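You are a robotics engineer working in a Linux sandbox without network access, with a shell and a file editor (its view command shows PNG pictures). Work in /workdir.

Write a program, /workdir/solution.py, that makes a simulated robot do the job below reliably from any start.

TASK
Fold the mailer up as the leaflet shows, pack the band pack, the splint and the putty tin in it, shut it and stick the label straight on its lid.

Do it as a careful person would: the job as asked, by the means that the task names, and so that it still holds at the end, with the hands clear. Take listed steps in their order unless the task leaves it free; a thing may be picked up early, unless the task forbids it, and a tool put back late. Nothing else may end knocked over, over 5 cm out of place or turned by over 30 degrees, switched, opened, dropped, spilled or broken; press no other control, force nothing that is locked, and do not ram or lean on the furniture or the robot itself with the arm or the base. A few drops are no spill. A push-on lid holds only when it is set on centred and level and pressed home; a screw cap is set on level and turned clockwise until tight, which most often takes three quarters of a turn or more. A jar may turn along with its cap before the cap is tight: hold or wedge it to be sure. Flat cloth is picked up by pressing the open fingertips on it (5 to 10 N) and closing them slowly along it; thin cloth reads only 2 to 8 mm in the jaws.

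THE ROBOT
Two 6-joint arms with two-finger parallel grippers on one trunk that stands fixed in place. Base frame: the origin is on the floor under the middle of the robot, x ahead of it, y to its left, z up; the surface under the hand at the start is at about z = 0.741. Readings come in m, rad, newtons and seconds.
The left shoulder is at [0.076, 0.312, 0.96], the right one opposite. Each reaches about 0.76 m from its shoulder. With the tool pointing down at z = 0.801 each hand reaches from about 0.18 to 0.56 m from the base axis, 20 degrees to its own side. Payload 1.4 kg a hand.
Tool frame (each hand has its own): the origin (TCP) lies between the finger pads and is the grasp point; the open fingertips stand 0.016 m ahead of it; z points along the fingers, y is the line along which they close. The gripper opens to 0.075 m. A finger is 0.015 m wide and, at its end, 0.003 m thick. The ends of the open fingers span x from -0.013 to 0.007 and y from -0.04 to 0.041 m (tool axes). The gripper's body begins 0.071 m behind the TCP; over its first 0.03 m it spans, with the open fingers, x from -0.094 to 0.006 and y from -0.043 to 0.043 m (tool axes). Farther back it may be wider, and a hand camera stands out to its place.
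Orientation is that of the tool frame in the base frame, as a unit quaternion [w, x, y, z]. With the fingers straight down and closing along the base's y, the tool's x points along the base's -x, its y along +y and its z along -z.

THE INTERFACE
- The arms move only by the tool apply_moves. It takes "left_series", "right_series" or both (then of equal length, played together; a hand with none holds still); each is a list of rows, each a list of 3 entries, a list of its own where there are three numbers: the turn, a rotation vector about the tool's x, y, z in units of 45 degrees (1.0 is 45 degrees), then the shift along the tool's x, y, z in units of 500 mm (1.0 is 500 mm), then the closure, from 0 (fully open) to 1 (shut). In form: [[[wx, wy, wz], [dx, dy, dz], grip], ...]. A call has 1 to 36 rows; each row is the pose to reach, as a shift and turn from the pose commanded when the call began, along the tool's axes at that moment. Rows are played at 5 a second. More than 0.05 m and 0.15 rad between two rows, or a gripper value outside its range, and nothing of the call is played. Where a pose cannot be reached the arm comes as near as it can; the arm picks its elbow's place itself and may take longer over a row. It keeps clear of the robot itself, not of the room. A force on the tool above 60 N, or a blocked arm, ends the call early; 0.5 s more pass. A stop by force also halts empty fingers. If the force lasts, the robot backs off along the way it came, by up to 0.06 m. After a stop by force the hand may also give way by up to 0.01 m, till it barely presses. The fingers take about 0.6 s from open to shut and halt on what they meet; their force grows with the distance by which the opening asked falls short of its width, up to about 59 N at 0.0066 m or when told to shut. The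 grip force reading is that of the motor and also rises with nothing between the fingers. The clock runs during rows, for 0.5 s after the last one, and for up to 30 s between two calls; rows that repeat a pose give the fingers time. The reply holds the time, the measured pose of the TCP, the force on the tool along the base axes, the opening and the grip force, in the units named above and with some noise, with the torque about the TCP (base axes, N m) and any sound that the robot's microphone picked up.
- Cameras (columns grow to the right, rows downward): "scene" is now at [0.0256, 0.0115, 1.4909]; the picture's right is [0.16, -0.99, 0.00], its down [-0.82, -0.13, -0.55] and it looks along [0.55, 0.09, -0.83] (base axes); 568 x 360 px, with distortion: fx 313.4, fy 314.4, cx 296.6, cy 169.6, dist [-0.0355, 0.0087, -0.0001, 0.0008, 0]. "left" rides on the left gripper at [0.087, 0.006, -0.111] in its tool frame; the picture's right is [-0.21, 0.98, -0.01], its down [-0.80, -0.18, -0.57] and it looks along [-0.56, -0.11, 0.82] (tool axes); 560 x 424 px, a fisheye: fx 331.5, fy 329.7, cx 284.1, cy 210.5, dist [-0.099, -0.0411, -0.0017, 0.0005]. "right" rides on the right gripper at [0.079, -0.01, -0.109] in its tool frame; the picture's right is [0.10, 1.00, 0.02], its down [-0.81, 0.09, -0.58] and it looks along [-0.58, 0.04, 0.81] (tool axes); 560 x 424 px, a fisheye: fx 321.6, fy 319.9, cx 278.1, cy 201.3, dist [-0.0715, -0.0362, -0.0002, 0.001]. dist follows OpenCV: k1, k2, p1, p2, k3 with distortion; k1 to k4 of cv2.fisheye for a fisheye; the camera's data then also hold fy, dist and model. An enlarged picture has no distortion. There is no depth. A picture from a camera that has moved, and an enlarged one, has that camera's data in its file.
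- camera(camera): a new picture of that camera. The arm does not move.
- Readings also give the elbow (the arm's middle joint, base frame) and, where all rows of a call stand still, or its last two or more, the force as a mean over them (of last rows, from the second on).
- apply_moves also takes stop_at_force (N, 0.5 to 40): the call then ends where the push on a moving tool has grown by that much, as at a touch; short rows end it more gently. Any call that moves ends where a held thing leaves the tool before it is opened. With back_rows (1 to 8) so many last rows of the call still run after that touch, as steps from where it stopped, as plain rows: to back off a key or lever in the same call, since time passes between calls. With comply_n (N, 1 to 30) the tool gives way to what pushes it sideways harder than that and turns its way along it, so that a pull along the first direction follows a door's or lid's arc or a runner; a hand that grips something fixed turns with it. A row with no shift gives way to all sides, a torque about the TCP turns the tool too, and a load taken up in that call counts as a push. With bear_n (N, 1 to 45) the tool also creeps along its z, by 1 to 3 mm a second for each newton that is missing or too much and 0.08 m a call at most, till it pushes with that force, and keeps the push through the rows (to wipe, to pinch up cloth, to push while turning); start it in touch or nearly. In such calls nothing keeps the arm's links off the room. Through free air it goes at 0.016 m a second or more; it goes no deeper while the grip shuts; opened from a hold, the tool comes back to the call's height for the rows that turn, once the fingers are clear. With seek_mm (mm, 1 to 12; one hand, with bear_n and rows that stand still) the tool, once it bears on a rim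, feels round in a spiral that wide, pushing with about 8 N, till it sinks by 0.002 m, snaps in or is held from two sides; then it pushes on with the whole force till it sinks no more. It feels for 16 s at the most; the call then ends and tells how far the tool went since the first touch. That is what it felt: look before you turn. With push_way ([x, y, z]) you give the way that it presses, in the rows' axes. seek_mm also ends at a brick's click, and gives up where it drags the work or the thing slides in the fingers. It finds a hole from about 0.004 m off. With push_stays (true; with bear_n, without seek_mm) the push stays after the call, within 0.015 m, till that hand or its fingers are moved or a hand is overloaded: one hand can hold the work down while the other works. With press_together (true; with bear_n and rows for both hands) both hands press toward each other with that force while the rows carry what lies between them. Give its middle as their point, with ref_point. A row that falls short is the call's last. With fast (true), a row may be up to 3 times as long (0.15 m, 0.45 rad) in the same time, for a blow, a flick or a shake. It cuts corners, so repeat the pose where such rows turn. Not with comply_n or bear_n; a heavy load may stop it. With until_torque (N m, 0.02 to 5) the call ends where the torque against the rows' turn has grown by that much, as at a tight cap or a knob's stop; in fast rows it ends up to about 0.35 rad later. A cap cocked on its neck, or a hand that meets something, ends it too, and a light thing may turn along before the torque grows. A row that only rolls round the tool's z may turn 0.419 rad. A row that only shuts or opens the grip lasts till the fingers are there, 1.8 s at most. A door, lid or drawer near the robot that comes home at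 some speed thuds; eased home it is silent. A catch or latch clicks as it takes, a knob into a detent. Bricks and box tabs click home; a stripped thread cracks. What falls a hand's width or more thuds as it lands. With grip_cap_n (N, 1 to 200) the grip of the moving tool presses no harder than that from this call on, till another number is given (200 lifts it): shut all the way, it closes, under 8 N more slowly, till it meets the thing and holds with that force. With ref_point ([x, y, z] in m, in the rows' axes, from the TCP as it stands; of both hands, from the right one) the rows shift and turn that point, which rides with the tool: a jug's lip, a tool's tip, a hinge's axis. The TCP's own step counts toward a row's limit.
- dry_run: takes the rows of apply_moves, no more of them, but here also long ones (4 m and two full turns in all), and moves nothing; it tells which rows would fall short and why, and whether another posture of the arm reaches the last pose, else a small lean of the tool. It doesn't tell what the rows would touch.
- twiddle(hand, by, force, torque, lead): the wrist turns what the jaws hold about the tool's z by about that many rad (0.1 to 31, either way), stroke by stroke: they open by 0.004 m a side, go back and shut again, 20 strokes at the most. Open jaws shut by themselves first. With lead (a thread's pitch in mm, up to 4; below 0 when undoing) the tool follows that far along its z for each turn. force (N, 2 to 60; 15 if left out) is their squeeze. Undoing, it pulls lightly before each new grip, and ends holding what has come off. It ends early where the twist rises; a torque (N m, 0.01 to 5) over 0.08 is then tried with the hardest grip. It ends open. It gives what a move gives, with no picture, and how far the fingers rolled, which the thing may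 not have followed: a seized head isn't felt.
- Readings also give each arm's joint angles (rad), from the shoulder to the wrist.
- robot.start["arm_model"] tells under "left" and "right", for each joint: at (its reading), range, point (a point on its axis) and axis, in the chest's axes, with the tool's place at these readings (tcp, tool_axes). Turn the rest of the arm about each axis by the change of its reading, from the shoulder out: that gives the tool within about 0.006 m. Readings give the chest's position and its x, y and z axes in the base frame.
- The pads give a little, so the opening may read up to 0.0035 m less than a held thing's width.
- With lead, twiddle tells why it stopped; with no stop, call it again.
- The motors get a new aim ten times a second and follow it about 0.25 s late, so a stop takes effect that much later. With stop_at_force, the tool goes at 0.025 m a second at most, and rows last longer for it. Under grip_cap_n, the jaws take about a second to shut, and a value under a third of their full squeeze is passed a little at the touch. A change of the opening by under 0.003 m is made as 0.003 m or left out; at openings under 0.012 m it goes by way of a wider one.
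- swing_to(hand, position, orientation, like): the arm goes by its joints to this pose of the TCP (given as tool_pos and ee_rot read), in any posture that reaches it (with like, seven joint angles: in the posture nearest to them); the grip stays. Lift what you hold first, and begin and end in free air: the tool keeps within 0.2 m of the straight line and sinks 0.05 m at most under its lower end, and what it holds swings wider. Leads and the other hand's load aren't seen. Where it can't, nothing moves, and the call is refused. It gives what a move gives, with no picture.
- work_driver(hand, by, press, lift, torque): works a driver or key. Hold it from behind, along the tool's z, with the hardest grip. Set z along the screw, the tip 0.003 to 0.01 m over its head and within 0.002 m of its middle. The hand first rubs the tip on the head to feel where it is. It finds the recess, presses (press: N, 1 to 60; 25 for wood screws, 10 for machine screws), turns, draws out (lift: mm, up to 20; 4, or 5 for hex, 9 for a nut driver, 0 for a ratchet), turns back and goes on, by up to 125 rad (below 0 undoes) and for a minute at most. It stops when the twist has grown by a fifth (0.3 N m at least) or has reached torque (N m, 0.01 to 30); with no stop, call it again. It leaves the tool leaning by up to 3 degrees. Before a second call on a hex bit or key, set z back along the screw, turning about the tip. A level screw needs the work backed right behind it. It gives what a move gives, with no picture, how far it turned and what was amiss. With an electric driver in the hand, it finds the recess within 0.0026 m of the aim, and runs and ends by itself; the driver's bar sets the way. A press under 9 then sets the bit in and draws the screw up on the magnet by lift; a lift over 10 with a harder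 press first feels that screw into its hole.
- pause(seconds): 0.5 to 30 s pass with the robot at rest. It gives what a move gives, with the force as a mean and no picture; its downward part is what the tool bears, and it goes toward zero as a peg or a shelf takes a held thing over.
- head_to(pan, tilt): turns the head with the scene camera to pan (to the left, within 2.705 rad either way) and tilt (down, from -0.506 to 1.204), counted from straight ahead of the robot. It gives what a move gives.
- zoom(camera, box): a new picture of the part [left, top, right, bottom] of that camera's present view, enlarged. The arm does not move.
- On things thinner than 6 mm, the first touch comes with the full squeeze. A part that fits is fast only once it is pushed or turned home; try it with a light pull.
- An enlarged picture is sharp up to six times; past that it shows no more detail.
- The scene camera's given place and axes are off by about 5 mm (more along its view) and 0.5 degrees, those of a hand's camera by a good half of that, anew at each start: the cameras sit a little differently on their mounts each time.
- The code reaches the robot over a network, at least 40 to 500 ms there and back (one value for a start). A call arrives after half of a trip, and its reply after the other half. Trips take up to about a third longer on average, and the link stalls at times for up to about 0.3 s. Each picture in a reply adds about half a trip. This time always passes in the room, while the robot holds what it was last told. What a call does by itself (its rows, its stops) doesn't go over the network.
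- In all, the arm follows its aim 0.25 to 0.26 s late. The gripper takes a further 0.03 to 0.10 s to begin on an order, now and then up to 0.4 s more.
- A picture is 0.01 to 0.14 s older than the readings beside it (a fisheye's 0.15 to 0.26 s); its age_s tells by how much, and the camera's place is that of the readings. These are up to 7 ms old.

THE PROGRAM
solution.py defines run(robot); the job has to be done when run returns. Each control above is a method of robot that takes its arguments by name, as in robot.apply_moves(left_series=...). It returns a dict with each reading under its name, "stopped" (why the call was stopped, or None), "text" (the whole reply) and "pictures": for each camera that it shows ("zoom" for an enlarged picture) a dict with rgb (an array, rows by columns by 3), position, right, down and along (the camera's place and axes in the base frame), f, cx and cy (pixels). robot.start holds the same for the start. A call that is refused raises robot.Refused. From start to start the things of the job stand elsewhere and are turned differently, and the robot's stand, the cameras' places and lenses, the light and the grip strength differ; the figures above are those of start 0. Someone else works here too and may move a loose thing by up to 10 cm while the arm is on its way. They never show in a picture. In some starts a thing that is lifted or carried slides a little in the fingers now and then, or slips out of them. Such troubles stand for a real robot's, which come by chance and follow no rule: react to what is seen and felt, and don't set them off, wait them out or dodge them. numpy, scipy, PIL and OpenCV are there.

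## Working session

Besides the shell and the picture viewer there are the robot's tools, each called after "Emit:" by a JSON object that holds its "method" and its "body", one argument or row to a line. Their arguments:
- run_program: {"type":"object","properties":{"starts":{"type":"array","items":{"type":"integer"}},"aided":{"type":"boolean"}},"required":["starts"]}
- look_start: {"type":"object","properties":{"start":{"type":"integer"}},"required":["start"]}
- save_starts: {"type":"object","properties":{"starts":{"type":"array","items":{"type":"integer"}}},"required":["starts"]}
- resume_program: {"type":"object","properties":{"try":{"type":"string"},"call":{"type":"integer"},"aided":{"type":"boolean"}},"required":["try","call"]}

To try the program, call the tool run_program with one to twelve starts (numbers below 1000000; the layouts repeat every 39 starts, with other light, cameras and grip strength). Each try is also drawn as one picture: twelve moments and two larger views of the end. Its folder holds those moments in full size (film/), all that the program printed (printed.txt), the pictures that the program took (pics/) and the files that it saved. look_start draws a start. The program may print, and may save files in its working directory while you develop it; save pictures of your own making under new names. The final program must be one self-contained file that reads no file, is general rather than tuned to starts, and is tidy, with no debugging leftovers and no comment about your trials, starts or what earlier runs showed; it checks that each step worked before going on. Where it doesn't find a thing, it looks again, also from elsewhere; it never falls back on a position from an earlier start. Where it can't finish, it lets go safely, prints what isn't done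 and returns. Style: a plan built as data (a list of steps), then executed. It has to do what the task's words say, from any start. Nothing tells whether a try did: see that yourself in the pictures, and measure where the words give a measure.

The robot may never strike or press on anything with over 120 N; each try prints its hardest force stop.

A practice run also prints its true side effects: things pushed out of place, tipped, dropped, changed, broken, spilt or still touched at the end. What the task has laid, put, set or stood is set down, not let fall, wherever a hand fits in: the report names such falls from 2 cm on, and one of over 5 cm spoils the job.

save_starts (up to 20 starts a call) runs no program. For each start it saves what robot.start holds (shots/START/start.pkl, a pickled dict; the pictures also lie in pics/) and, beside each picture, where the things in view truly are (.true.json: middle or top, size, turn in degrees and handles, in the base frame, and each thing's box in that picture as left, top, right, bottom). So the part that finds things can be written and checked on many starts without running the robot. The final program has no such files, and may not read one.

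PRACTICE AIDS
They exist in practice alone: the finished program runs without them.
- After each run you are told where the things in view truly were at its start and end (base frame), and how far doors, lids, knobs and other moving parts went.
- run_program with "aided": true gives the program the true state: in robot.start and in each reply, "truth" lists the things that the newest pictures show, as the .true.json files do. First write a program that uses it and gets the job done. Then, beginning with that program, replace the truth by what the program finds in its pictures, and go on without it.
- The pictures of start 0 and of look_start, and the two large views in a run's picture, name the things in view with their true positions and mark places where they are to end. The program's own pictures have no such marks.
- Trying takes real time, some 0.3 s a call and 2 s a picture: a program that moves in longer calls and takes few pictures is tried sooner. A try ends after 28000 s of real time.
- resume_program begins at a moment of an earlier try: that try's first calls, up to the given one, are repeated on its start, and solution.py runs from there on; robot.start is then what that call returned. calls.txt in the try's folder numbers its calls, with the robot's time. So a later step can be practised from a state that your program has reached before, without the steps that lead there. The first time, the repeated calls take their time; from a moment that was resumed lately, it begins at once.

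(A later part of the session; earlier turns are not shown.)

Emit:
{"method": "run_program", "body": {
  "starts": [25],
  "aided": true
}}

```text
start 25: the program ran to its end; ended at 16 s after 9 calls; force stops 0; side effects: none; picture: runs/004_start25/film.png
truly, at the start (base frame, m): mailer middle [0.447, 0.078, 0.742], turned -120.0 degrees; band pack middle [0.415, 0.291, 0.749], turned 13.0 degrees; mailer inside top [0.451, 0.076, 0.743], turned -120.0 degrees; splint middle [0.636, 0.293, 0.748], turned -41.0 degrees; putty tin middle [0.621, -0.255, 0.749], turned 63.0 degrees; label middle [0.739, -0.16, 0.815], turned -96.0 degrees; mailer left front ear middle [0.43, 0.234, 0.742], turned to -0.0 degrees (shut 90.0, open 0.0); mailer right inner wall middle [0.347, -0.099, 0.742], turned to 0.0 degrees (shut 90.0, open 0.0); mailer right wall top middle [0.364, -0.07, 0.742], turned to 0.0 degrees (shut 90.0, open 0.0)
truly, at the end (base frame, m): mailer middle [0.447, 0.078, 0.742], turned -120.0 degrees; band pack middle [0.415, 0.291, 0.749], turned 13.0 degrees; mailer inside top [0.451, 0.076, 0.743], turned -120.0 degrees; splint middle [0.636, 0.293, 0.748], turned -41.0 degrees; putty tin middle [0.621, -0.255, 0.749], turned 63.0 degrees; label middle [0.739, -0.16, 0.815], turned -96.0 degrees; mailer right outer wall middle [0.381, -0.039, 0.742], turned to 0.0 degrees (shut 90.0, open 0.0); mailer right front ear middle [0.305, 0.013, 0.742], turned to -0.0 degrees (shut 90.0, open 0.0); mailer right wall top middle [0.364, -0.07, 0.742], turned to 0.0 degrees (shut 90.0, open 0.0); mailer right inner wall middle [0.347, -0.099, 0.742], turned to 0.0 degrees (shut 90.0, open 0.0); mailer right back ear middle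 [0.464, -0.078, 0.742], turned to 0.0 degrees (shut 90.0, open 0.0); mailer front wall middle [0.367, 0.124, 0.742], turned to 0.0 degrees (shut 90.0, open 0.0); mailer back wall middle [0.528, 0.032, 0.742], turned to -0.0 degrees (shut 90.0, open 0.0); mailer right lid wing middle [0.552, -0.114, 0.742], turned to 0.0 degrees (shut 90.0, open 0.0); mailer lid middle [0.608, -0.013, 0.742], turned to -0.0 degrees (shut 90.0, open 0.0); mailer left front ear middle [0.43, 0.234, 0.742], turned to -0.0 degrees (shut 90.0, open 0.0)
truly, parts that move: mailer left front ear turns from 90 (shut) to 0 (open) degrees: -0 at the start, -0 to -0 on the way, -0 at the end; mailer right inner wall turns from 90 (shut) to 0 (open) degrees: 0 at the start, 0 to 0 on the way, 0 at the end; mailer right wall top turns from 90 (shut) to 0 (open) degrees: 0 at the start, 0 to 0 on the way, 0 at the end; mailer right outer wall turns from 90 (shut) to 0 (open) degrees: 0 at the start, 0 to 0 on the way, 0 at the end; mailer right front ear turns from 90 (shut) to 0 (open) degrees: -0 at the start, -0 to -0 on the way, -0 at the end; mailer right back ear turns from 90 (shut) to 0 (open) degrees: 0 at the start, 0 to 0 on the way, 0 at the end; mailer right lid wing turns from 90 (shut) to 0 (open) degrees: 0 at the start, 0 to 0 on the way, 0 at the end; mailer front wall turns from 90 (shut) to 0 (open) degrees: 0 at the start, 0 to 0 on the way, 0 at the end
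elbow: [0.1929, -0.22, 1.1871]
chest position: [-0.0, -0.0, 0.9599]
chest axes: [[1.0, 0.0, 0.0], [0.0, 1.0, 0.0], [0.0, 0.0, 1.0]]
head pan, tilt: [0.086, 0.908] 3.4013845920562744
time_s: 14.0
left_tool_pos: [0.2436, 0.4842, 0.9822]
left_ee_rot: [0.002, -0.004, 1.0, 0.009]
left_contact_force: [-0.1, 0.2, -0.6]
left_moment: [0.02, 0.01, 0.0]
left_opening: 0.075
left_grip_force: 0.1
left_joint angles: [-0.674, 0.066, 0.0, 1.749, 1.312, 1.583, -0.668]
left_elbow: [0.0891, 0.3229, 1.2231]
right_tool_pos: [0.3502, -0.0114, 0.8508]
right_ee_rot: [0.002, 0.0, 1.0, 0.003]
right_contact_force: [-3.6, -2.6, 0.5]
right_moment: [-0.05, 0.06, 0.0]
right_opening: 0.0
right_grip_force: 39.3
right_joint angles: [0.712, 0.731, 0.0, 1.34, 1.063, 1.569, 0.71]
right_elbow: [0.2089, -0.172, 1.156]
right joints allow a turn about the tool's z of: [1.222, -2.793]
chest position: [-0.0, -0.0, 0.9599]
chest axes: [[1.0, 0.0, 0.0], [0.0, 1.0, 0.0], [0.0, 0.0, 1.0]]
head pan, tilt: [0.086, 0.908] dict_keys([]) 7.760664224624634
time_s: 15.2
left_tool_pos: [0.2436, 0.4842, 0.9822]
left_ee_rot: [0.002, -0.004, 1.0, 0.009]
left_contact_force: [-0.3, 0.8, 0.1]
left_moment: [0.01, 0.03, 0.03]
left_opening: 0.075
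left_grip_force: 0.0
left_joint angles: [-0.674, 0.066, 0.0, 1.749, 1.312, 1.583, -0.668]
left_elbow: [0.0891, 0.3229, 1.2231]
right_tool_pos: [0.3499, -0.0113, 0.8511]
right_ee_rot: [0.002, -0.001, 1.0, 0.003]
right_contact_force: [-0.9, -0.7, -0.6]
right_moment: [0.05, 0.0, 0.01]
right_opening: 0.0
right_grip_force: 39.8
right_joint angles: [0.712, 0.731, 0.0, 1.34, 1.063, 1.569, 0.71]
right_elbow: [0.2089, -0.1719, 1.1571]
chest position: [-0.0, -0.0, 0.9599]
chest axes: [[1.0, 0.0, 0.0], [0.0, 1.0, 0.0], [0.0, 0.0, 1.0]]
head pan, tilt: [0.0, 1.002] dict_keys([]) 8.649735689163208
taken dict_keys(['right']) 9.500831365585327
['mailer', 'band pack', 'mailer inside', 'splint', 'putty tin', 'label', 'mailer right outer wall', 'mailer right front ear', 'mailer right wall top', 'mailer right inner wall', 'mailer right back ear', 'mailer front wall', 'mailer back wall', 'mailer right lid wing', 'mailer lid', 'mailer left front ear']
taken dict_keys(['scene']) 9.993633031845093
['mailer', 'band pack', 'mailer inside', 'splint', 'putty tin', 'label', 'mailer right outer wall', 'mailer right front ear', 'mailer right wall top', 'mailer right inner wall', 'mailer right back ear', 'mailer front wall', 'mailer back wall', 'mailer right lid wing', 'mailer lid', 'mailer left front ear']
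```

```bash
cd /workdir; head -c 6000 runs/004_start25/printed.txt | grep -v -E '^(left_|chest)' | head -50
```

```text
time_s: 1.5
right_tool_pos: [0.3493, -0.0977, 0.9515]
right_ee_rot: [0.002, -0.003, 1.0, 0.004]
right_contact_force: [-4.9, -1.7, -1.5]
right_moment: [0.04, -0.05, -0.01]
right_opening: 0.075
right_grip_force: 0.1
right_joint angles: [0.543, 0.454, 0.0, 1.379, 1.3, 1.566, 0.538]
right_elbow: [0.1761, -0.2301, 1.1971]
head pan, tilt: [0.086, 0.908] dict_keys([]) 0.9146091938018799
time_s: 3.2
right_tool_pos: [0.3495, -0.099, 0.8506]
right_ee_rot: [0.001, -0.001, 1.0, 0.004]
right_contact_force: [0.2, 0.2, 1.4]
right_moment: [-0.03, 0.06, 0.03]
right_opening: 0.075
right_grip_force: 0.1
right_joint angles: [0.541, 0.538, 0.0, 1.663, 0.937, 1.566, 0.539]
right_elbow: [0.1929, -0.22, 1.1871]
right joints allow a turn about the tool's z of: [1.571, -2.618]
head pan, tilt: [0.086, 0.908] dict_keys([]) 1.824150800704956
dict_keys(['stopped', 'text', 'time_s', 'left_tool_pos', 'left_ee_rot', 'left_contact_force', 'left_moment', 'left_opening', 'left_grip_force', 'left_joint angles', 'left_elbow', 'right_tool_pos', 'right_ee_rot', 'right_contact_force', 'right_moment', 'right_opening', 'right_grip_force', 'right_joint angles', 'right_elbow', "right joints allow a turn about the tool's z of", 'chest position', 'chest axes', 'head pan, tilt', 'truth', 'pictures'])
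['mailer', 'band pack', 'mailer inside', 'splint', 'putty tin', 'label', 'mailer right inner wall', 'mailer right wall top', 'mailer right outer wall', 'mailer right front ear', 'mailer right back ear', 'mailer right lid wing', 'mailer front wall', 'mailer back wall', 'mailer lid', 'mailer left outer wall']
{'stopped': None, 'text': 'right hand would fall short: row 2, 3, 4, 5 (row 2: joint 4 at its end (1 is at the shoulder); short by 0.056 m and 0.0 rad; no clear posture reaches the last pose from here)', 'right hand would fall short': 'row 2, 3, 4, 5 (row 2: joint 4 at its end (1 is at the shoulder); short by 0.056 m and 0.0 rad; no clear posture reaches the last pose from here)', 'truth': [{'name': 'mailer', 'centre': [0.447, 0.078, 0.742], 'size': [0.206, 0.123, 0.003], 'yaw': -120.0, 'tilt': 0, 'foot_top_z': [0.74, 0.743]}, {'name': 'band pack', 'centre': [0.415, 0.291, 0.749], 'size': [0.081, 0.048, 0.018], 'yaw': 13.0, 'tilt': 0, 'foot_top_z': [0.74, 0.758]}, {'name': 'mailer inside', 'top': [0.451, 0.076, 0.743], 'size': [0.162, 0.096], 'yaw': -120.0}, {'name': 'splint', 'centre': [0.636, 0.293, 0.748], 'size': [0.066, 0.04, 0.017], 'yaw': -41.0, 'tilt': 0, 'foot_top_z': [0.74, 0.757]}, {'name': 'putty tin', 'centre': [0.621, -0.255, 0.749], 'size': [0.051, 0.051, 0.018], 'yaw': 63.0, 'tilt': 0, 'foot_top_z': [0.74, 0.758]}, {'name': 'label', 'centre': [0.739, -0.16, 0.815], 'size': [0.11, 0.092, 0.0], 'yaw': -96.0, 'tilt': 0, 'foot_top_z': [0.814, 0.816]}, {'name': 'mailer right inner wall', 'centre': [0.347, -0.099, 0.742], 'handles': [[0.335, -0.12, 0.742]], 'moves': 'turns', 'axis': [-0.87, 0.49, 0.0], 'pivot': [0.362, -0.072, 0.742], 'now': 0.0, 'shut_open': [90.0, 0.0]}, {'name': 'mailer right wall top', 'centre': [0.364, -0.07, 0.742], 'moves': 'turns', 'axis':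 [-0.87, 0.49, 0.0], 'pivot': [0.365, -0.067, 0.742], 'now': 0.0, 'shut_open': [90.0, 0.0]}, {'name': 'mailer right outer wall', 'centre': [0.381, -0.039, 0.742], 'moves': 'turns', 'axis': [-0.87, 0.49, 0.0], 'pivot': [0.396, -0.012, 0.742], 'now': 0.0, 'shut_open': [90.0, 0.0]}, {'name': 'mailer right front ear', 'centre': [0.305, 0.013, 0.742], 'handles': [[0.297, -0.009, 0.742]], 'moves': 'turns', 'axis': [-0.87, 0.49, 0.0], 'pivot': [0.317, 0.037, 0.742], 'now': -0.0, 'shut_open': [90.0, 0.0]}, {'name': 'mailer right back ear', 'centre': [0.464, -0.078, 0.742], 'handles': [[0.45, -0.095, 0.742]], 'moves': 'turns', 'axis': [-0.87, 0.49, 0.0], 'pivot': [0.48, -0.055, 0.742], 'now': 0.0, 'shut_open': [90.0, 0.0]}, {'name': 'mailer right lid wing', 'centre': [0.552, -0.114, 0.742], 'handles': [[0.552, -0.14, 0.742]], 'moves': 'turns', 'axis': [-0.87, 0.49, 0.0], 'pivot': [0.561, -0.092, 0.742], 'now': 0.0, 'shut_open': [90.0, 0.0]}, {'name': 'mailer front wall', 'centre': [0.367, 0.124, 0.742], 'moves': 'turns', 'axis': [0.49, 0.87, 0.0], 'pivot': [0.394, 0.108, 0.742], 'now': 0.0, 'shut_open': [90.0, 0.0]}, {'name': 'mailer back wall', 'centre': [0.528, 0.032, 0.742], 'moves': 'turns', 'axis': [-0.49, -0.87, 0.0], 'pivot': [0.501, 0.048, 0.742], 'now': -0.0, 'shut_open': [90.0, 0.0]}, {'name': 'mailer lid', 'centre': [0.608, -0.013, 0.742], 'moves': 'turns', 'axis': [-0.49, -0.87, 0.0], 'pivot': [0.556, 0.017, 0.742], 'now': -0.0, 'shut_open': [90.0, 0.0]}, {'name': 'mailer left outer wall', 'centre': [0.514, 0.196, 0.742], 'moves': 'turns', 'axis': [0.87, -0.49, 0.0], 'pivot': [0.498, 0.168, 0.742], 'now': 0.0, 'shut_open': [90.0, 0.0]}], 'pictures': {}} 1.9873161315917969
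every row is in reach 2.1286590099334717
time_s: 6.1
right_tool_po
```

View /workdir/runs/004_start25/film.png

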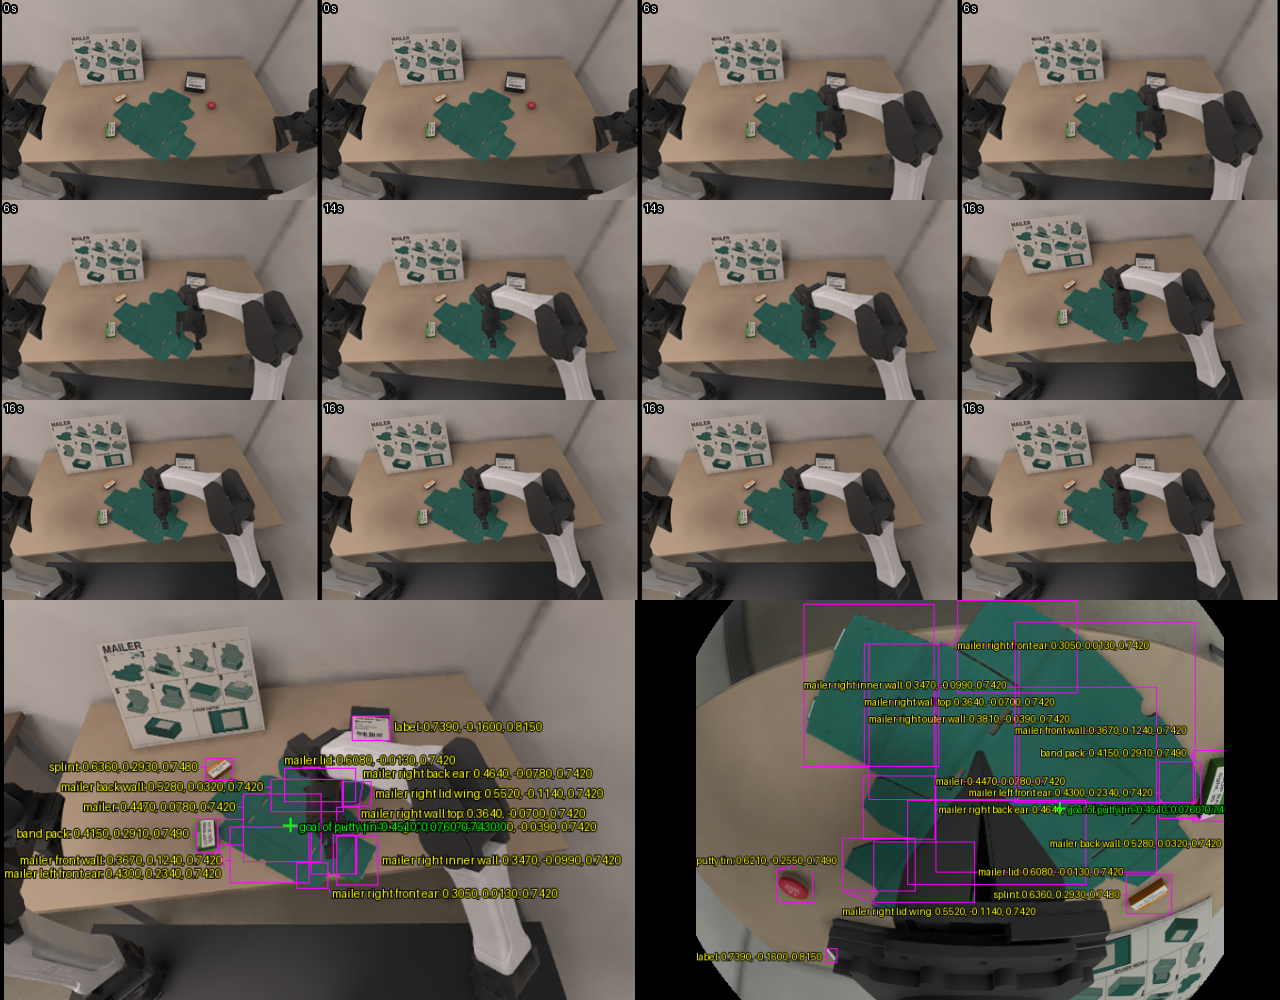

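```bash
cd /workdir; cat > tools/geo.py <<'E'
import json,numpy as np
from scipy.optimize import least_squares
S=[]
for i in range(39):
    T={}
    for c in ['scene','right','left']:
        for t in json.load(open(f'shots/{i}/pics/000_{c}.true.json'))['things']: T[t['name']]=t
    S.append(T)
poses=[[*T['mailer']['centre'][:2],np.radians(T['mailer']['yaw'])] for T in S]
def loc(p,P):
    c,s=np.cos(P[2]),np.sin(P[2]);d=np.array(p[:2])-P[:2];return np.array([c*d[0]+s*d[1],-s*d[0]+c*d[1]])
def pts(T):
    for n,t in T.items():
        if 'pivot' in t:
            yield (n,'pivot'),t['pivot']
            yield (n,'centre'),t['centre']
            if 'handles' in t: yield (n,'handle'),t['handles'][0]
    yield ('m','c'),T['mailer']['centre']
    yield ('in','c'),T['mailer inside']['top']
for it in range(5):
    A={}
    for T,P in zip(S,poses):
        for k,p in pts(T): A.setdefault(k,[]).append(loc(p,P))
    M={k:np.mean(v,0) for k,v in A.items()}
    poses=[least_squares(lambda P:np.concatenate([loc(p,P)-M[k] for k,p in pts(T)]+[[0.05*(P[2]-np.radians(T['mailer']['yaw']))]]),P).x for T,P in zip(S,poses)]
for k in sorted(A): print(k,np.round(M[k]*1000,1),np.round(np.std(A[k],0)*1000,1),len(A[k]))
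np.save('tmp/poses.npy',np.array(poses))
for T in S:
    if 'label feeder' in T: print(T['label feeder'],T['label'])
E
python3 tools/geo.py
cat > tools/rect0.py <<'E'
import json,numpy as np,cv2
P=np.load('tmp/poses.npy')[25]
s=3.0
xs=np.arange(-250*s,250*s)/s/1000; ys=np.arange(310*s,-140*s,-1)/s/1000
X,Y=np.meshgrid(xs,ys);c,sn=np.cos(P[2]),np.sin(P[2])
W=np.stack([P[0]+c*X-sn*Y,P[1]+sn*X+c*Y,0*X+0.7432],-1)
out=np.zeros(X.shape+(3,),np.uint8)
for n in [6,8,9,10]:
    j=json.load(open(f'runs/003_start25/pics/{n:03d}_zoom.json'));im=cv2.imread(f'runs/003_start25/pics/{n:03d}_zoom.png')
    d=W-np.array(j['position']);z=d@j['along'];u=j['cx']+j['f']*(d@j['right'])/z;v=j['cy']+j['f']*(d@j['down'])/z
    r=cv2.remap(im,u.astype('f4'),v.astype('f4'),cv2.INTER_CUBIC);m=(u>1)&(v>1)&(u<im.shape[1]-2)&(v<im.shape[0]-2)
    out[m]=r[m]
out=cv2.convertScaleAbs(out,alpha=1.9)
cv2.imwrite('tmp/rect.png',out)
E
python3 tools/rect0.py
```

```text
('in', 'c') [0. 4.] [0.3 0.2] 39
('m', 'c') [-0.  -0.1] [0.3 0.3] 39
('mailer back wall', 'centre') [-0.1 93.2] [0.3 0.2] 22
('mailer back wall', 'pivot') [-0.1 61.3] [0.2 0.3] 22
('mailer front wall', 'centre') [  0.1 -92.8] [0.3 0.3] 31
('mailer front wall', 'pivot') [  0.  -61.6] [0.3 0.3] 31
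('mailer left back ear', 'centre') [-127.5   91.6] [0.3 0.3] 20
('mailer left back ear', 'handle') [-149.5   87.6] [0.3 0.3] 20
('mailer left back ear', 'pivot') [-99.9  93.6] [0.3 0.3] 20
('mailer left front ear', 'centre') [-127.3  -91.9] [0.3 0.3] 34
('mailer left front ear', 'handle') [-149.4  -87.9] [0.3 0.3] 34
('mailer left front ear', 'pivot') [-99.8 -93.8] [0.3 0.3] 34
('mailer left inner wall', 'centre') [-2.042e+02 -2.000e-01] [0.3 0.3] 25
('mailer left inner wall', 'handle') [-2.274e+02 -2.000e-01] [0.3 0.2] 25
('mailer left inner wall', 'pivot') [-173.1   -0.2] [0.3 0.3] 25
('mailer left lid wing', 'centre') [-115.3  185.4] [0.2 0.3] 7
('mailer left lid wing', 'handle') [-138.2  197.9] [0.2 0.2] 7
('mailer left lid wing', 'pivot') [-92.2 182.7] [0.2 0.3] 7
('mailer left outer wall', 'centre') [-135.    -0.2] [0.3 0.3] 33
('mailer left outer wall', 'pivot') [-1.033e+02 -1.000e-01] [0.3 0.3] 33
('mailer left wall top', 'centre') [-169.9   -0.2] [0.3 0.2] 28
('mailer left wall top', 'pivot') [-166.5   -0.2] [0.3 0.3] 28
('mailer lid', 'centre') [ -0.2 184.5] [0.3 0.2] 7
('mailer lid', 'pivot') [  0.  124.4] [0.3 0.3] 7
('mailer right back ear', 'centre') [127.3  91.8] [0.3 0.3] 23
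('mailer right back ear', 'handle') [149.3  87.9] [0.3 0.3] 23
('mailer right back ear', 'pivot') [99.9 93.9] [0.3 0.3] 23
('mailer right front ear', 'centre') [127.5 -91.7] [0.3 0.3] 33
('mailer right front ear', 'handle') [149.5 -87.7] [0.3 0.3] 33
('mailer right front ear', 'pivot') [100.  -93.7] [0.3 0.3] 33
('mailer right inner wall', 'centre') [2.042e+02 2.000e-01] [0.3 0.3] 34
('mailer right inner wall', 'handle') [2.274e+02 2.000e-01] [0.3 0.3] 34
('mailer right inner wall', 'pivot') [1.731e+02 1.000e-01] [0.3 0.3] 34
('mailer right lid wing', 'centre') [115.4 185.4] [0.2 0.3] 11
('mailer right lid wing', 'handle') [137.7 198.4] [0.3 0.3] 11
('mailer right lid wing', 'pivot') [ 91.8 182.9] [0.2 0.3] 11
('mailer right outer wall', 'centre') [1.35e+02 1.00e-01] [0.3 0.3] 32
('mailer right outer wall', 'pivot') [1.032e+02 1.000e-01] [0.3 0.3] 32
('mailer right wall top', 'centre') [169.7   0.2] [0.3 0.2] 33
('mailer right wall top', 'pivot') [1.663e+02 1.000e-01] [0.3 0.2] 33
('mailer tuck flap', 'centre') [ -0.3 272.2] [0.3 0.3] 3
('mailer tuck flap', 'handle') [ -0.3 292.3] [0.2 0.3] 3
('mailer tuck flap', 'pivot') [ -0.  243.9] [0.2 0.2] 3
{'name': 'label feeder', 'centre': [0.577, -0.353, 0.768], 'size': [0.12, 0.118, 0.075], 'yaw': -105.0, 'tilt': 0, 'foot_top_z': [0.731, 0.806], 'box': [-43, 243, 1, 307]} {'name': 'label', 'centre': [0.542, -0.343, 0.806], 'size': [0.11, 0.092, 0.0], 'yaw': -105.0, 'tilt': 0, 'foot_top_z': [0.805, 0.806], 'box': [-41, 259, -20, 288]}
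{'name': 'label feeder', 'centre': [0.584, -0.262, 0.772], 'size': [0.12, 0.118, 0.075], 'yaw': -55.0, 'tilt': 0, 'foot_top_z': [0.734, 0.809], 'box': [-15, 234, 13, 306]} {'name': 'label', 'centre': [0.553, -0.284, 0.809], 'size': [0.11, 0.092, 0.0], 'yaw': -55.0, 'tilt': 0, 'foot_top_z': [0.808, 0.81], 'box': [-13, 261, -6, 285]}
{'name': 'label feeder', 'centre': [0.577, -0.281, 0.772], 'size': [0.12, 0.118, 0.075], 'yaw': -54.0, 'tilt': 0, 'foot_top_z': [0.735, 0.81], 'box': [-7, 272, 41, 338]} {'name': 'label', 'centre': [0.548, -0.302, 0.81], 'size': [0.11, 0.092, 0.0], 'yaw': -54.0, 'tilt': 0, 'foot_top_z': [0.809, 0.81], 'box': [-9, 291, 16, 324]}
```

View /workdir/tmp/rect.png

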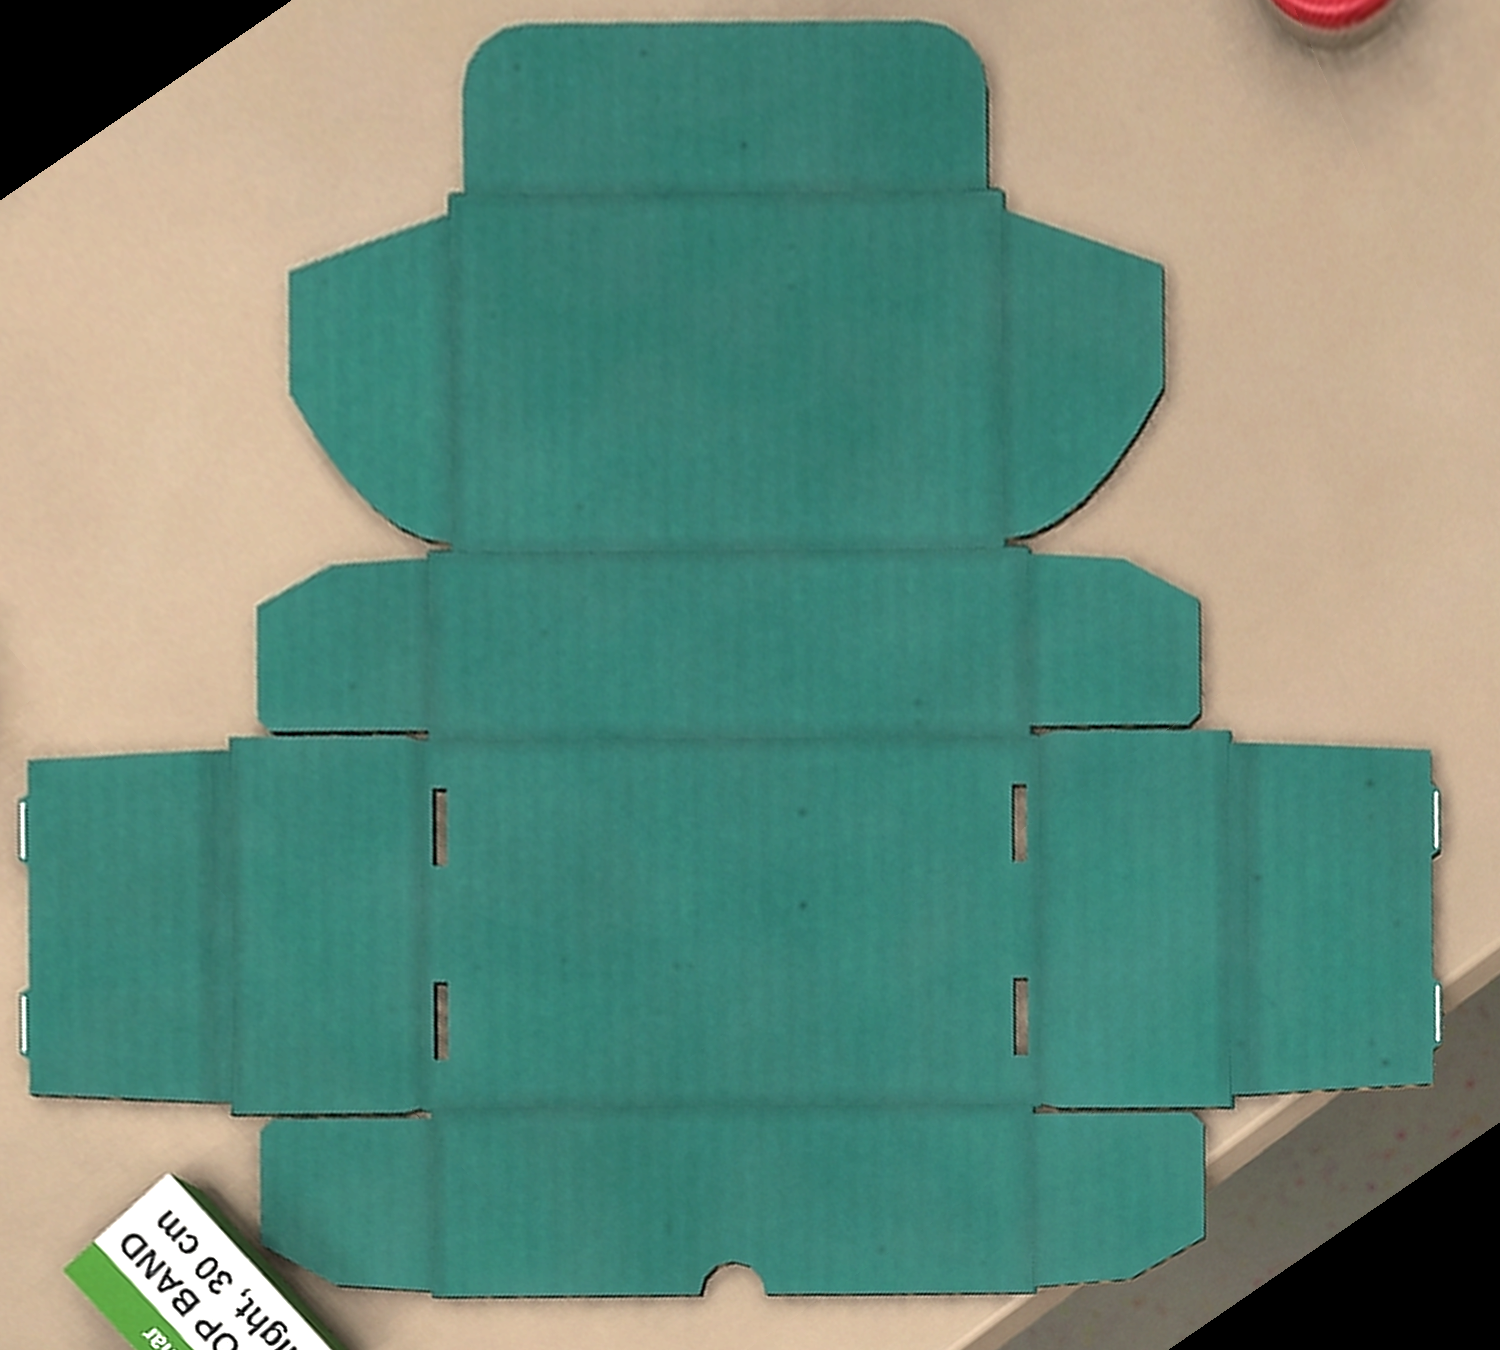

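```bash
cd /workdir; cat > tools/kin0.py <<'E'
import pickle,numpy as np
from scipy.spatial.transform import Rotation as Rot
np.set_printoptions(precision=4,suppress=True,linewidth=150)
for i in [0,5]:
  s=pickle.load(open(f'shots/{i}/start.pkl','rb'))
  for h in ['left','right']:
    m=s['arm_model'][h]
    q=np.array([0,0,0,np.pi/2,0,np.pi/2,0])
    R=np.eye(3);t=np.zeros(3)
    print(i,h,s['chest position'])
    for j in range(7):
        a=np.array(m['axis'][j]);p=np.array(m['point'][j])
        if j==2: continue
        a/=np.linalg.norm(a)
        print(j,R@p+t,R@a)
        Rj=Rot.from_rotvec(a*(q[j]-m['at'][j])).as_matrix()
        t=t+R@(p-Rj@p);R=R@Rj
    print(R@m['tcp']+t,(R@np.array(m['tool_axes']).T).T.ravel())
for i in range(40):
  s=pickle.load(open(f'shots/{i}/start.pkl','rb'));p=s['pictures']
  print(i,s['chest position'],p['scene']['position'],p['scene']['f'],p['scene']['rgb'].shape,p['left']['f'],p['left']['model'],p['left']['rgb'].shape,s['left_tool_pos'],s['right_tool_pos'])
E
python3 tools/kin0.py | head -50
```

```text
0 left [0.0001, 0.0001, 0.96]
0 [ 0.06    0.3    -0.0409] [ 0.  0. -1.]
1 [0.08   0.2999 0.    ] [0. 1. 0.]
3 [0.08  0.3   0.264] [0. 1. 0.]
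4 [0.325 0.3   0.324] [ 0.  1. -0.]
5 [0.3991 0.3    0.3635] [0.     0.0001 1.    ]
6 [0.4343 0.3    0.324 ] [-1.  0.  0.]
[0.5653 0.3001 0.28  ] [ 0.     -0.0001 -1.      0.      1.     -0.0001  1.     -0.     -0.    ]
0 right [0.0001, 0.0001, 0.96]
0 [ 0.06   -0.3    -0.0409] [0. 0. 1.]
1 [ 0.08 -0.3  -0.  ] [0. 1. 0.]
3 [ 0.08  -0.3    0.264] [0. 1. 0.]
4 [ 0.325 -0.3    0.324] [0. 1. 0.]
5 [ 0.3991 -0.3     0.3635] [-0.  0. -1.]
6 [ 0.4343 -0.3     0.324 ] [ 1.     -0.0001 -0.    ]
[ 0.5653 -0.3001  0.28  ] [-0.     -0.     -1.      0.0001  1.      0.0001  1.     -0.0001 -0.    ]
5 left [0.0002, 0.0001, 0.96]
0 [ 0.06    0.3    -0.0409] [ 0.  0. -1.]
1 [0.08 0.3  0.  ] [0. 1. 0.]
3 [0.08  0.3   0.264] [ 0.  1. -0.]
4 [0.325  0.2999 0.324 ] [ 0.  1. -0.]
5 [0.3989 0.2999 0.3635] [ 0. -0.  1.]
6 [0.4343 0.2999 0.324 ] [-1.      0.0001  0.0001]
[0.5653 0.3    0.28  ] [-0.0001 -0.     -1.      0.0001  1.      0.      1.     -0.0001 -0.0001]
5 right [0.0002, 0.0001, 0.96]
0 [ 0.06   -0.3    -0.0409] [0. 0. 1.]
1 [ 0.08 -0.3   0.  ] [-0.0001  1.      0.    ]
3 [ 0.08  -0.3    0.264] [-0.0001  1.      0.    ]
4 [ 0.325  -0.2999  0.324 ] [-0.0001  1.      0.    ]
5 [ 0.399  -0.3     0.3635] [ 0.0001  0.     -1.    ]
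6 [ 0.4343 -0.2999  0.324 ] [1.     0.     0.0001]
[ 0.5652 -0.2999  0.2801] [ 0.0001 -0.     -1.     -0.      1.     -0.      1.      0.      0.0001]
0 [0.0001, 0.0001, 0.96] [0.0256 0.0115 1.4909] 313.4 (360, 568, 3) 331.5 fisheye (424, 560, 3) [0.2565, 0.4747, 1.0149] [0.3147, -0.1099, 0.956]
1 [0.0001, -0.0, 0.96] [0.0292 0.0063 1.4944] 306.8 (360, 568, 3) 338.5 fisheye (424, 560, 3) [0.3119, 0.1163, 0.9748] [0.3383, -0.205, 0.9535]
2 [0.0001, -0.0, 0.96] [ 0.0277 -0.0125  1.4935] 263.3 (360, 568, 3) 345.4 fisheye (424, 560, 3) [0.2789, 0.4427, 0.9627] [0.3323, -0.2114, 0.963]
3 [0.0, 0.0, 0.96] [ 0.0246 -0.0108  1.4896] 284.7 (360, 568, 3) 326.5 fisheye (424, 560, 3) [0.305, 0.126, 0.962] [0.3487, -0.1843, 0.9617]
4 [-0.0, -0.0, 0.9601] [0.0179 0.0198 1.485 ] 285.1 (360, 568, 3) 338.0 fisheye (424, 560, 3) [0.3263, 0.223, 0.9481] [0.2704, -0.042, 0.9479]
5 [0.0002, 0.0001, 0.96] [ 0.0229 -0.005   1.4872] 239.0 (360, 568, 3) 329.2 fisheye (424, 560, 3) [0.3287, 0.2191, 0.9595] [0.3185, -0.1017, 0.9598]
6 [-0.0001, -0.0, 0.9599] [0.0246 0.0013 1.4887] 295.4 (360, 568, 3) 324.3 fisheye (424, 560, 3) [0.3604, 0.1645, 0.9465] [0.3407, -0.5151, 0.9468]
7 [-0.0, 0.0, 0.9602] [0.0207 0.0065 1.4852] 260.4 (360, 568, 3) 340.8 fisheye (424, 560, 3) [0.3016, 0.1512, 0.9944] [0.3246, -0.0828, 0.9632]
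8 [0.0001, -0.0001, 0.9599] [0.0187 0.0025 1.4829] 316.1 (360, 568, 3) 316.1 fisheye (424, 560, 3) [0.25, 0.1143, 1.0248] [0.2982, -0.1497, 1.0174]
9 [0.0001, 0.0, 0.9601] [ 0.0224 -0.0006  1.4864] 231.6 (360, 568, 3) 326.4 fisheye (424, 560, 3) [0.315, 0.2364, 1.0118] [0.267, -0.0365, 0.9566]
10 [0.0, -0.0002, 0.96] [ 0.025  -0.0245  1.4939] 269.3 (360, 568, 3) 338.2 fisheye (424, 560, 3) [0.3605, 0.4814, 0.9485] [0.3712, -0.253, 0.9458]
11 [-0.0001, -0.0001, 0.9601] [ 0.0262 -0.0032  1.4906] 225.8 (360, 568, 3) 312.6 fisheye (424, 560, 3) [0.265, 0.0611, 0.9983] [0.297, -0.1542, 0.9975]
12 [-0.0001, 0.0001, 0.96] [0.0238 0.0021 1.4879] 301.0 (360, 568, 3) 318.0 fisheye (424, 560, 3) [0.2153, 0.5071, 0.9969] [0.3269, -0.0686, 0.9489]
13 [-0.0001, -0.0, 0.9599] [0.017  0.0157 1.4831] 327.7 (360, 568, 3) 333.8 fisheye (424, 560, 3) [0.3547, 0.168, 0.9583] [0.2798, -0.4364, 0.9556]
14 [-0.0001, 0.0001, 0.9599] [0.026  0.0166 1.4923] 256.5 (360, 568, 3) 335.3 fisheye (424, 560, 3) [0.3086, 0.1265, 0.9565] [0.3212, -0.0954, 0.9565]
15 [-0.0002, -0.0001, 0.9601] [0.0325 0.0017 1.4984] 242.0 (360, 568, 3) 325.6 fisheye (424, 560, 3) [0.3431, 0.5075, 0.9497] [0.3355, -0.2078, 0.9493]
16 [0.0002, -0.0, 0.96] [ 0.0228 -0.0141  1.4883] 257.1 (360, 568, 3) 332.3 fisheye (424, 560, 3) [0.3198, 0.094, 0.9521] [0.2982, -0.1519, 0.9722]
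17 [0.0003, -0.0, 0.96] [0.0141 0.0133 1.4802] 243.1 (360, 568, 3) 318.1 fisheye (424, 560, 3) [0.352, 0.1788, 0.9588] [0.259, -0.4654, 0.9576]
```

```bash
cd /workdir; mkdir -p src exp; cat > src/core.py <<'E'
import math

import cv2
import numpy as np
from scipy.spatial.transform import Rotation

MM = 0.001
DEG = math.pi / 180
EX, EY, EZ = np.eye(3)
HANDS = ("left", "right")


# ---------------------------------------------------------------- geometry

def unit(v):
    v = np.asarray(v, float)
    return v / np.linalg.norm(v)


def cross(a, b):
    return np.array([a[1] * b[2] - a[2] * b[1], a[2] * b[0] - a[0] * b[2], a[0] * b[1] - a[1] * b[0]])


def rot(vector):
    return cv2.Rodrigues(np.asarray(vector, float))[0]


def rotvec(matrix):
    return Rotation.from_matrix(matrix).as_rotvec()


def pose(turn=None, place=(0, 0, 0)):
    T = np.eye(4)
    if turn is not None:
        T[:3, :3] = turn
    T[:3, 3] = place
    return T


def inverse(T):
    return pose(T[:3, :3].T, -T[:3, :3].T @ T[:3, 3])


def apply(T, points):
    return np.asarray(points, float) @ T[:3, :3].T + T[:3, 3]


def axes(z, x):
    """The turn whose z axis is z and whose x axis is as near x as it can be."""
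    z = unit(z)
    x = unit(np.asarray(x, float) - z * np.dot(x, z))
    return np.column_stack([x, cross(z, x), z])


def about(point, vector):
    """A turn by a rotation vector about a line through a point."""
    R = rot(vector)
    return pose(R, point - R @ np.asarray(point, float))


def blend(A, B, share):
    turn = rotvec(A[:3, :3].T @ B[:3, :3])
    return pose(A[:3, :3] @ rot(turn * share), A[:3, 3] + (B[:3, 3] - A[:3, 3]) * share)


def gap(A, B):
    """Distance and angle between two poses."""
    cosine = (np.sum(A[:3, :3] * B[:3, :3]) - 1) / 2
    return float(np.linalg.norm(A[:3, 3] - B[:3, 3])), math.acos(min(1.0, max(-1.0, cosine)))


def wrap(angle, period=2 * math.pi):
    return (angle + period / 2) % period - period / 2


# ---------------------------------------------------------------- arms
# Joint vectors: base yaw, shoulder, elbow, wrist pitch, wrist yaw, roll, with the same signs for both arms.

ARM_BASE = {"left": np.array([0.06, 0.3, 0.96]), "right": np.array([0.06, -0.3, 0.96])}
LINKS = np.array([[0.02, 0, 0], [0, 0, 0.264], [0.245, 0, 0.06], [0.074, 0, 0], [0, 0, 0], [0.1663, 0, -0.044]])
JOINT_AXES = np.array([EZ, EY, EY, EY, -EZ, EX])
FLANGE = np.array([[0.0, 0, 1], [0, 1, 0], [-1, 0, 0]])
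JOINT_LOW = np.array([-2.5, -1.535, -1.535, -1.535, -1.535, -2.059])
JOINT_HIGH = np.array([2.5, 2.059, 1.483, 1.535, 1.535, 2.059])


def joints_from_reading(hand, angles):
    s = 1 if hand == "right" else -1
    a = angles
    return np.array([s * a[0], a[1], a[3] - math.pi / 2, a[4], s * (a[5] - math.pi / 2), s * a[6]])


def reading_from_joints(hand, q):
    s = 1 if hand == "right" else -1
    return [float(v) for v in (s * q[0], q[1], 0, q[2] + math.pi / 2, q[3], s * q[4] + math.pi / 2, s * q[5])]


def forward(hand, q):
    """The tool's pose, and a point on each joint's axis with that axis."""
    R, p = np.eye(3), ARM_BASE[hand]
    points, lines = [], []
    for angle, axis, link in zip(q, JOINT_AXES, LINKS):
        points.append(p)
        lines.append(R @ axis)
        R = R @ rot(axis * angle)
        p = p + R @ link
    return pose(R @ FLANGE, p), np.array(points), np.array(lines)


def solve_arm(hand, T):
    """Joints for a tool pose, elbow up, and their least distance from a limit (below 0: out of reach)."""
    F = T[:3, :3] @ FLANGE.T
    centre = T[:3, 3] - F @ LINKS[5] - ARM_BASE[hand]
    yaw = math.atan2(centre[1], centre[0])
    c, s = math.cos(yaw), math.sin(yaw)
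    L = np.array([[c, s, 0], [-s, c, 0], [0, 0, 1]]) @ F
    side = -math.asin(min(1.0, max(-1.0, L[1, 0])))
    pitch = math.atan2(-L[2, 0], L[0, 0])
    roll = math.atan2(-L[1, 2], L[1, 1])
    r = math.hypot(centre[0], centre[1]) - LINKS[0, 0] - LINKS[3, 0] * math.cos(pitch)
    h = centre[2] + LINKS[3, 0] * math.sin(pitch)
    upper, fore = LINKS[1, 2], math.hypot(LINKS[2, 0], LINKS[2, 2])
    span = math.hypot(r, h)
    bend = math.acos(min(1.0, max(-1.0, (span ** 2 - upper ** 2 - fore ** 2) / (2 * upper * fore))))
    shoulder = math.atan2(r, h) - math.atan2(fore * math.sin(bend), upper + fore * math.cos(bend))
    elbow = bend - math.atan2(LINKS[2, 0], LINKS[2, 2])
    q = np.array([yaw, shoulder, elbow, wrap(pitch - shoulder - elbow), side, roll])
    margin = min(np.min(q - JOINT_LOW), np.min(JOINT_HIGH - q), 8 * (upper + fore - 0.005 - span))
    return q, float(margin)


# ---------------------------------------------------------------- cameras

class View:
    """A picture with its camera's lens and place."""

    def __init__(self, data):
        self.rgb = np.asarray(data["rgb"])
        u, _, vt = np.linalg.svd(np.column_stack([data["right"], data["down"], data["along"]]))
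        self.given = pose(u @ vt, data["position"])
        self.pose = self.given
        self.focal = np.array([data["f"], data.get("fy", data["f"])], float)
        self.centre = np.array([data["cx"], data["cy"]], float)
        self.model = data.get("model")
        self.dist = np.asarray(data.get("dist", np.zeros(5)), float)
        self.size = np.array(self.rgb.shape[1::-1])

    def project(self, points, place=None):
        T = self.pose if place is None else place
        c = (np.asarray(points, float) - T[:3, 3]) @ T[:3, :3]
        k = self.dist
        if self.model == "fisheye":
            r = np.hypot(c[..., 0], c[..., 1]) + 1e-12
            t = np.minimum(np.arctan2(r, c[..., 2]), 1.25)
            t2 = t * t
            xy = c[..., :2] * (t * (1 + t2 * (k[0] + t2 * (k[1] + t2 * (k[2] + t2 * k[3])))) / r)[..., None]
        else:
            xy = c[..., :2] / np.maximum(c[..., 2:], 1e-3)
            if self.model:
                x, y = xy[..., 0], xy[..., 1]
                r2 = np.minimum(x * x + y * y, 3.0)
                g = 1 + r2 * (k[0] + r2 * (k[1] + r2 * k[4]))
                xy = np.stack([x * g + 2 * k[2] * x * y + k[3] * (r2 + 2 * x * x),
                               y * g + 2 * k[3] * x * y + k[2] * (r2 + 2 * y * y)], -1)
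        return xy * self.focal + self.centre

    def rays(self, pixels):
        xy = (np.asarray(pixels, float) - self.centre) / self.focal
        k = self.dist
        if self.model == "fisheye":
            d = np.linalg.norm(xy, axis=-1, keepdims=True) + 1e-12
            t = np.linspace(0, 1.2, 240)
            t = np.interp(d, t * (1 + k[0] * t ** 2 + k[1] * t ** 4 + k[2] * t ** 6 + k[3] * t ** 8), t)
            c = np.concatenate([xy / d * np.sin(t), np.cos(t)], -1)
        else:
            if self.model:
                xy = cv2.undistortPoints(xy.reshape(-1, 1, 2), np.eye(3), k).reshape(xy.shape)
            c = np.concatenate([xy, np.ones_like(xy[..., :1])], -1)
            c /= np.linalg.norm(c, axis=-1, keepdims=True)
        return c @ self.pose[:3, :3].T

    def on_plane(self, pixels, height):
        d, o = self.rays(pixels), self.pose[:3, 3]
        return o + d * ((height - o[2]) / np.minimum(d[..., 2:], -1e-3))

    def inside(self, pixels, border=2):
        return np.all((pixels >= border) & (pixels <= self.size - 1 - border), axis=-1)


def sample(image, pixels):
    """Values of an image at a grid of fractional pixels."""
    pixels = np.asarray(pixels, np.float32)
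    return cv2.remap(image, pixels[..., 0], pixels[..., 1], cv2.INTER_LINEAR, borderMode=cv2.BORDER_REPLICATE)


def read_pose(reply, hand):
    w, x, y, z = reply[hand + "_ee_rot"]
    return pose(Rotation.from_quat([x, y, z, w]).as_matrix(), reply[hand + "_tool_pos"])


def quaternion(T):
    x, y, z, w = Rotation.from_matrix(T[:3, :3]).as_quat()
    return [float(w), float(x), float(y), float(z)]

E
cat > exp/e1.py <<'E'
import pickle
def run(robot):
    rng=np.random.default_rng(0)
    log=[]
    m=[t for t in robot.start['truth'] if t['name']=='mailer'][0]; c=np.array(m['centre'])
    park={'left':pose(axes(-EZ,-EX),[0.25,0.48,0.98]),'right':pose(axes(-EZ,-EX),[0.25,-0.48,0.98])}
    for h in HANDS: robot.swing_to(hand=h,position=list(park[h][:3,3]),orientation=quaternion(park[h]))
    sc=View(robot.camera(camera='scene')['pictures']['scene'])
    def zoom(p,w):
        u=sc.project(p);return robot.zoom(camera='scene',box=[int(u[0]-w),int(u[1]-w*.63),int(u[0]+w),int(u[1]+w*.63)])['pictures']['zoom']
    log.append(dict(hand=None,zoom=zoom(c+[0.05,0,0],115)))
    for h in HANDS:
        n=0
        while n<16:
            tilt=rng.uniform(0,60)*DEG;az=rng.uniform(0,6.28)
            z=[math.sin(tilt)*math.cos(az),math.sin(tilt)*math.sin(az),-math.cos(tilt)]
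            a=rng.uniform(0,6.28)
            R=axes(z,[math.cos(a),math.sin(a),0])
            look=R@[-0.57,0,0.82]
            if look[2]>-0.6: continue
            hgt=rng.uniform(0.07,0.14)
            p=c+[0.03,0,0]+rng.normal(0,0.04,3)*[1,1,0]+look*hgt/look[2]
            T=pose(R,p);q,mg=solve_arm(h,T)
            if mg<0.1: continue
            try: r=robot.swing_to(hand=h,position=[float(v) for v in p],orientation=quaternion(T),like=reading_from_joints(h,q))
            except robot.Refused as e: print('refused',e);continue
            r=robot.pause(seconds=0.5)
            qq=joints_from_reading(h,r[h+'_joint angles'])
            print(h,n,np.round(qq-q,3),np.round(gap(read_pose(r,h),T),4),np.round(gap(read_pose(r,h),forward(h,qq)[0]),4))
            pic=robot.camera(camera=h)['pictures'][h]
            log.append(dict(hand=h,r=r,cmd=T,pic=pic,zoom=zoom(apply(T,[0,0,-0.04]),62)))
            n+=1
        robot.swing_to(hand=h,position=list(park[h][:3,3]),orientation=quaternion(park[h]))
    for l in log:
        for k in ('pic','zoom'):
            if k in l: l[k]['rgb']=cv2.imencode('.jpg',l[k]['rgb'],[1,97])[1]
    pickle.dump(log,open('log.pkl','wb'))
E
cat src/core.py exp/e1.py > solution.py
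```

```text
(no output)
```

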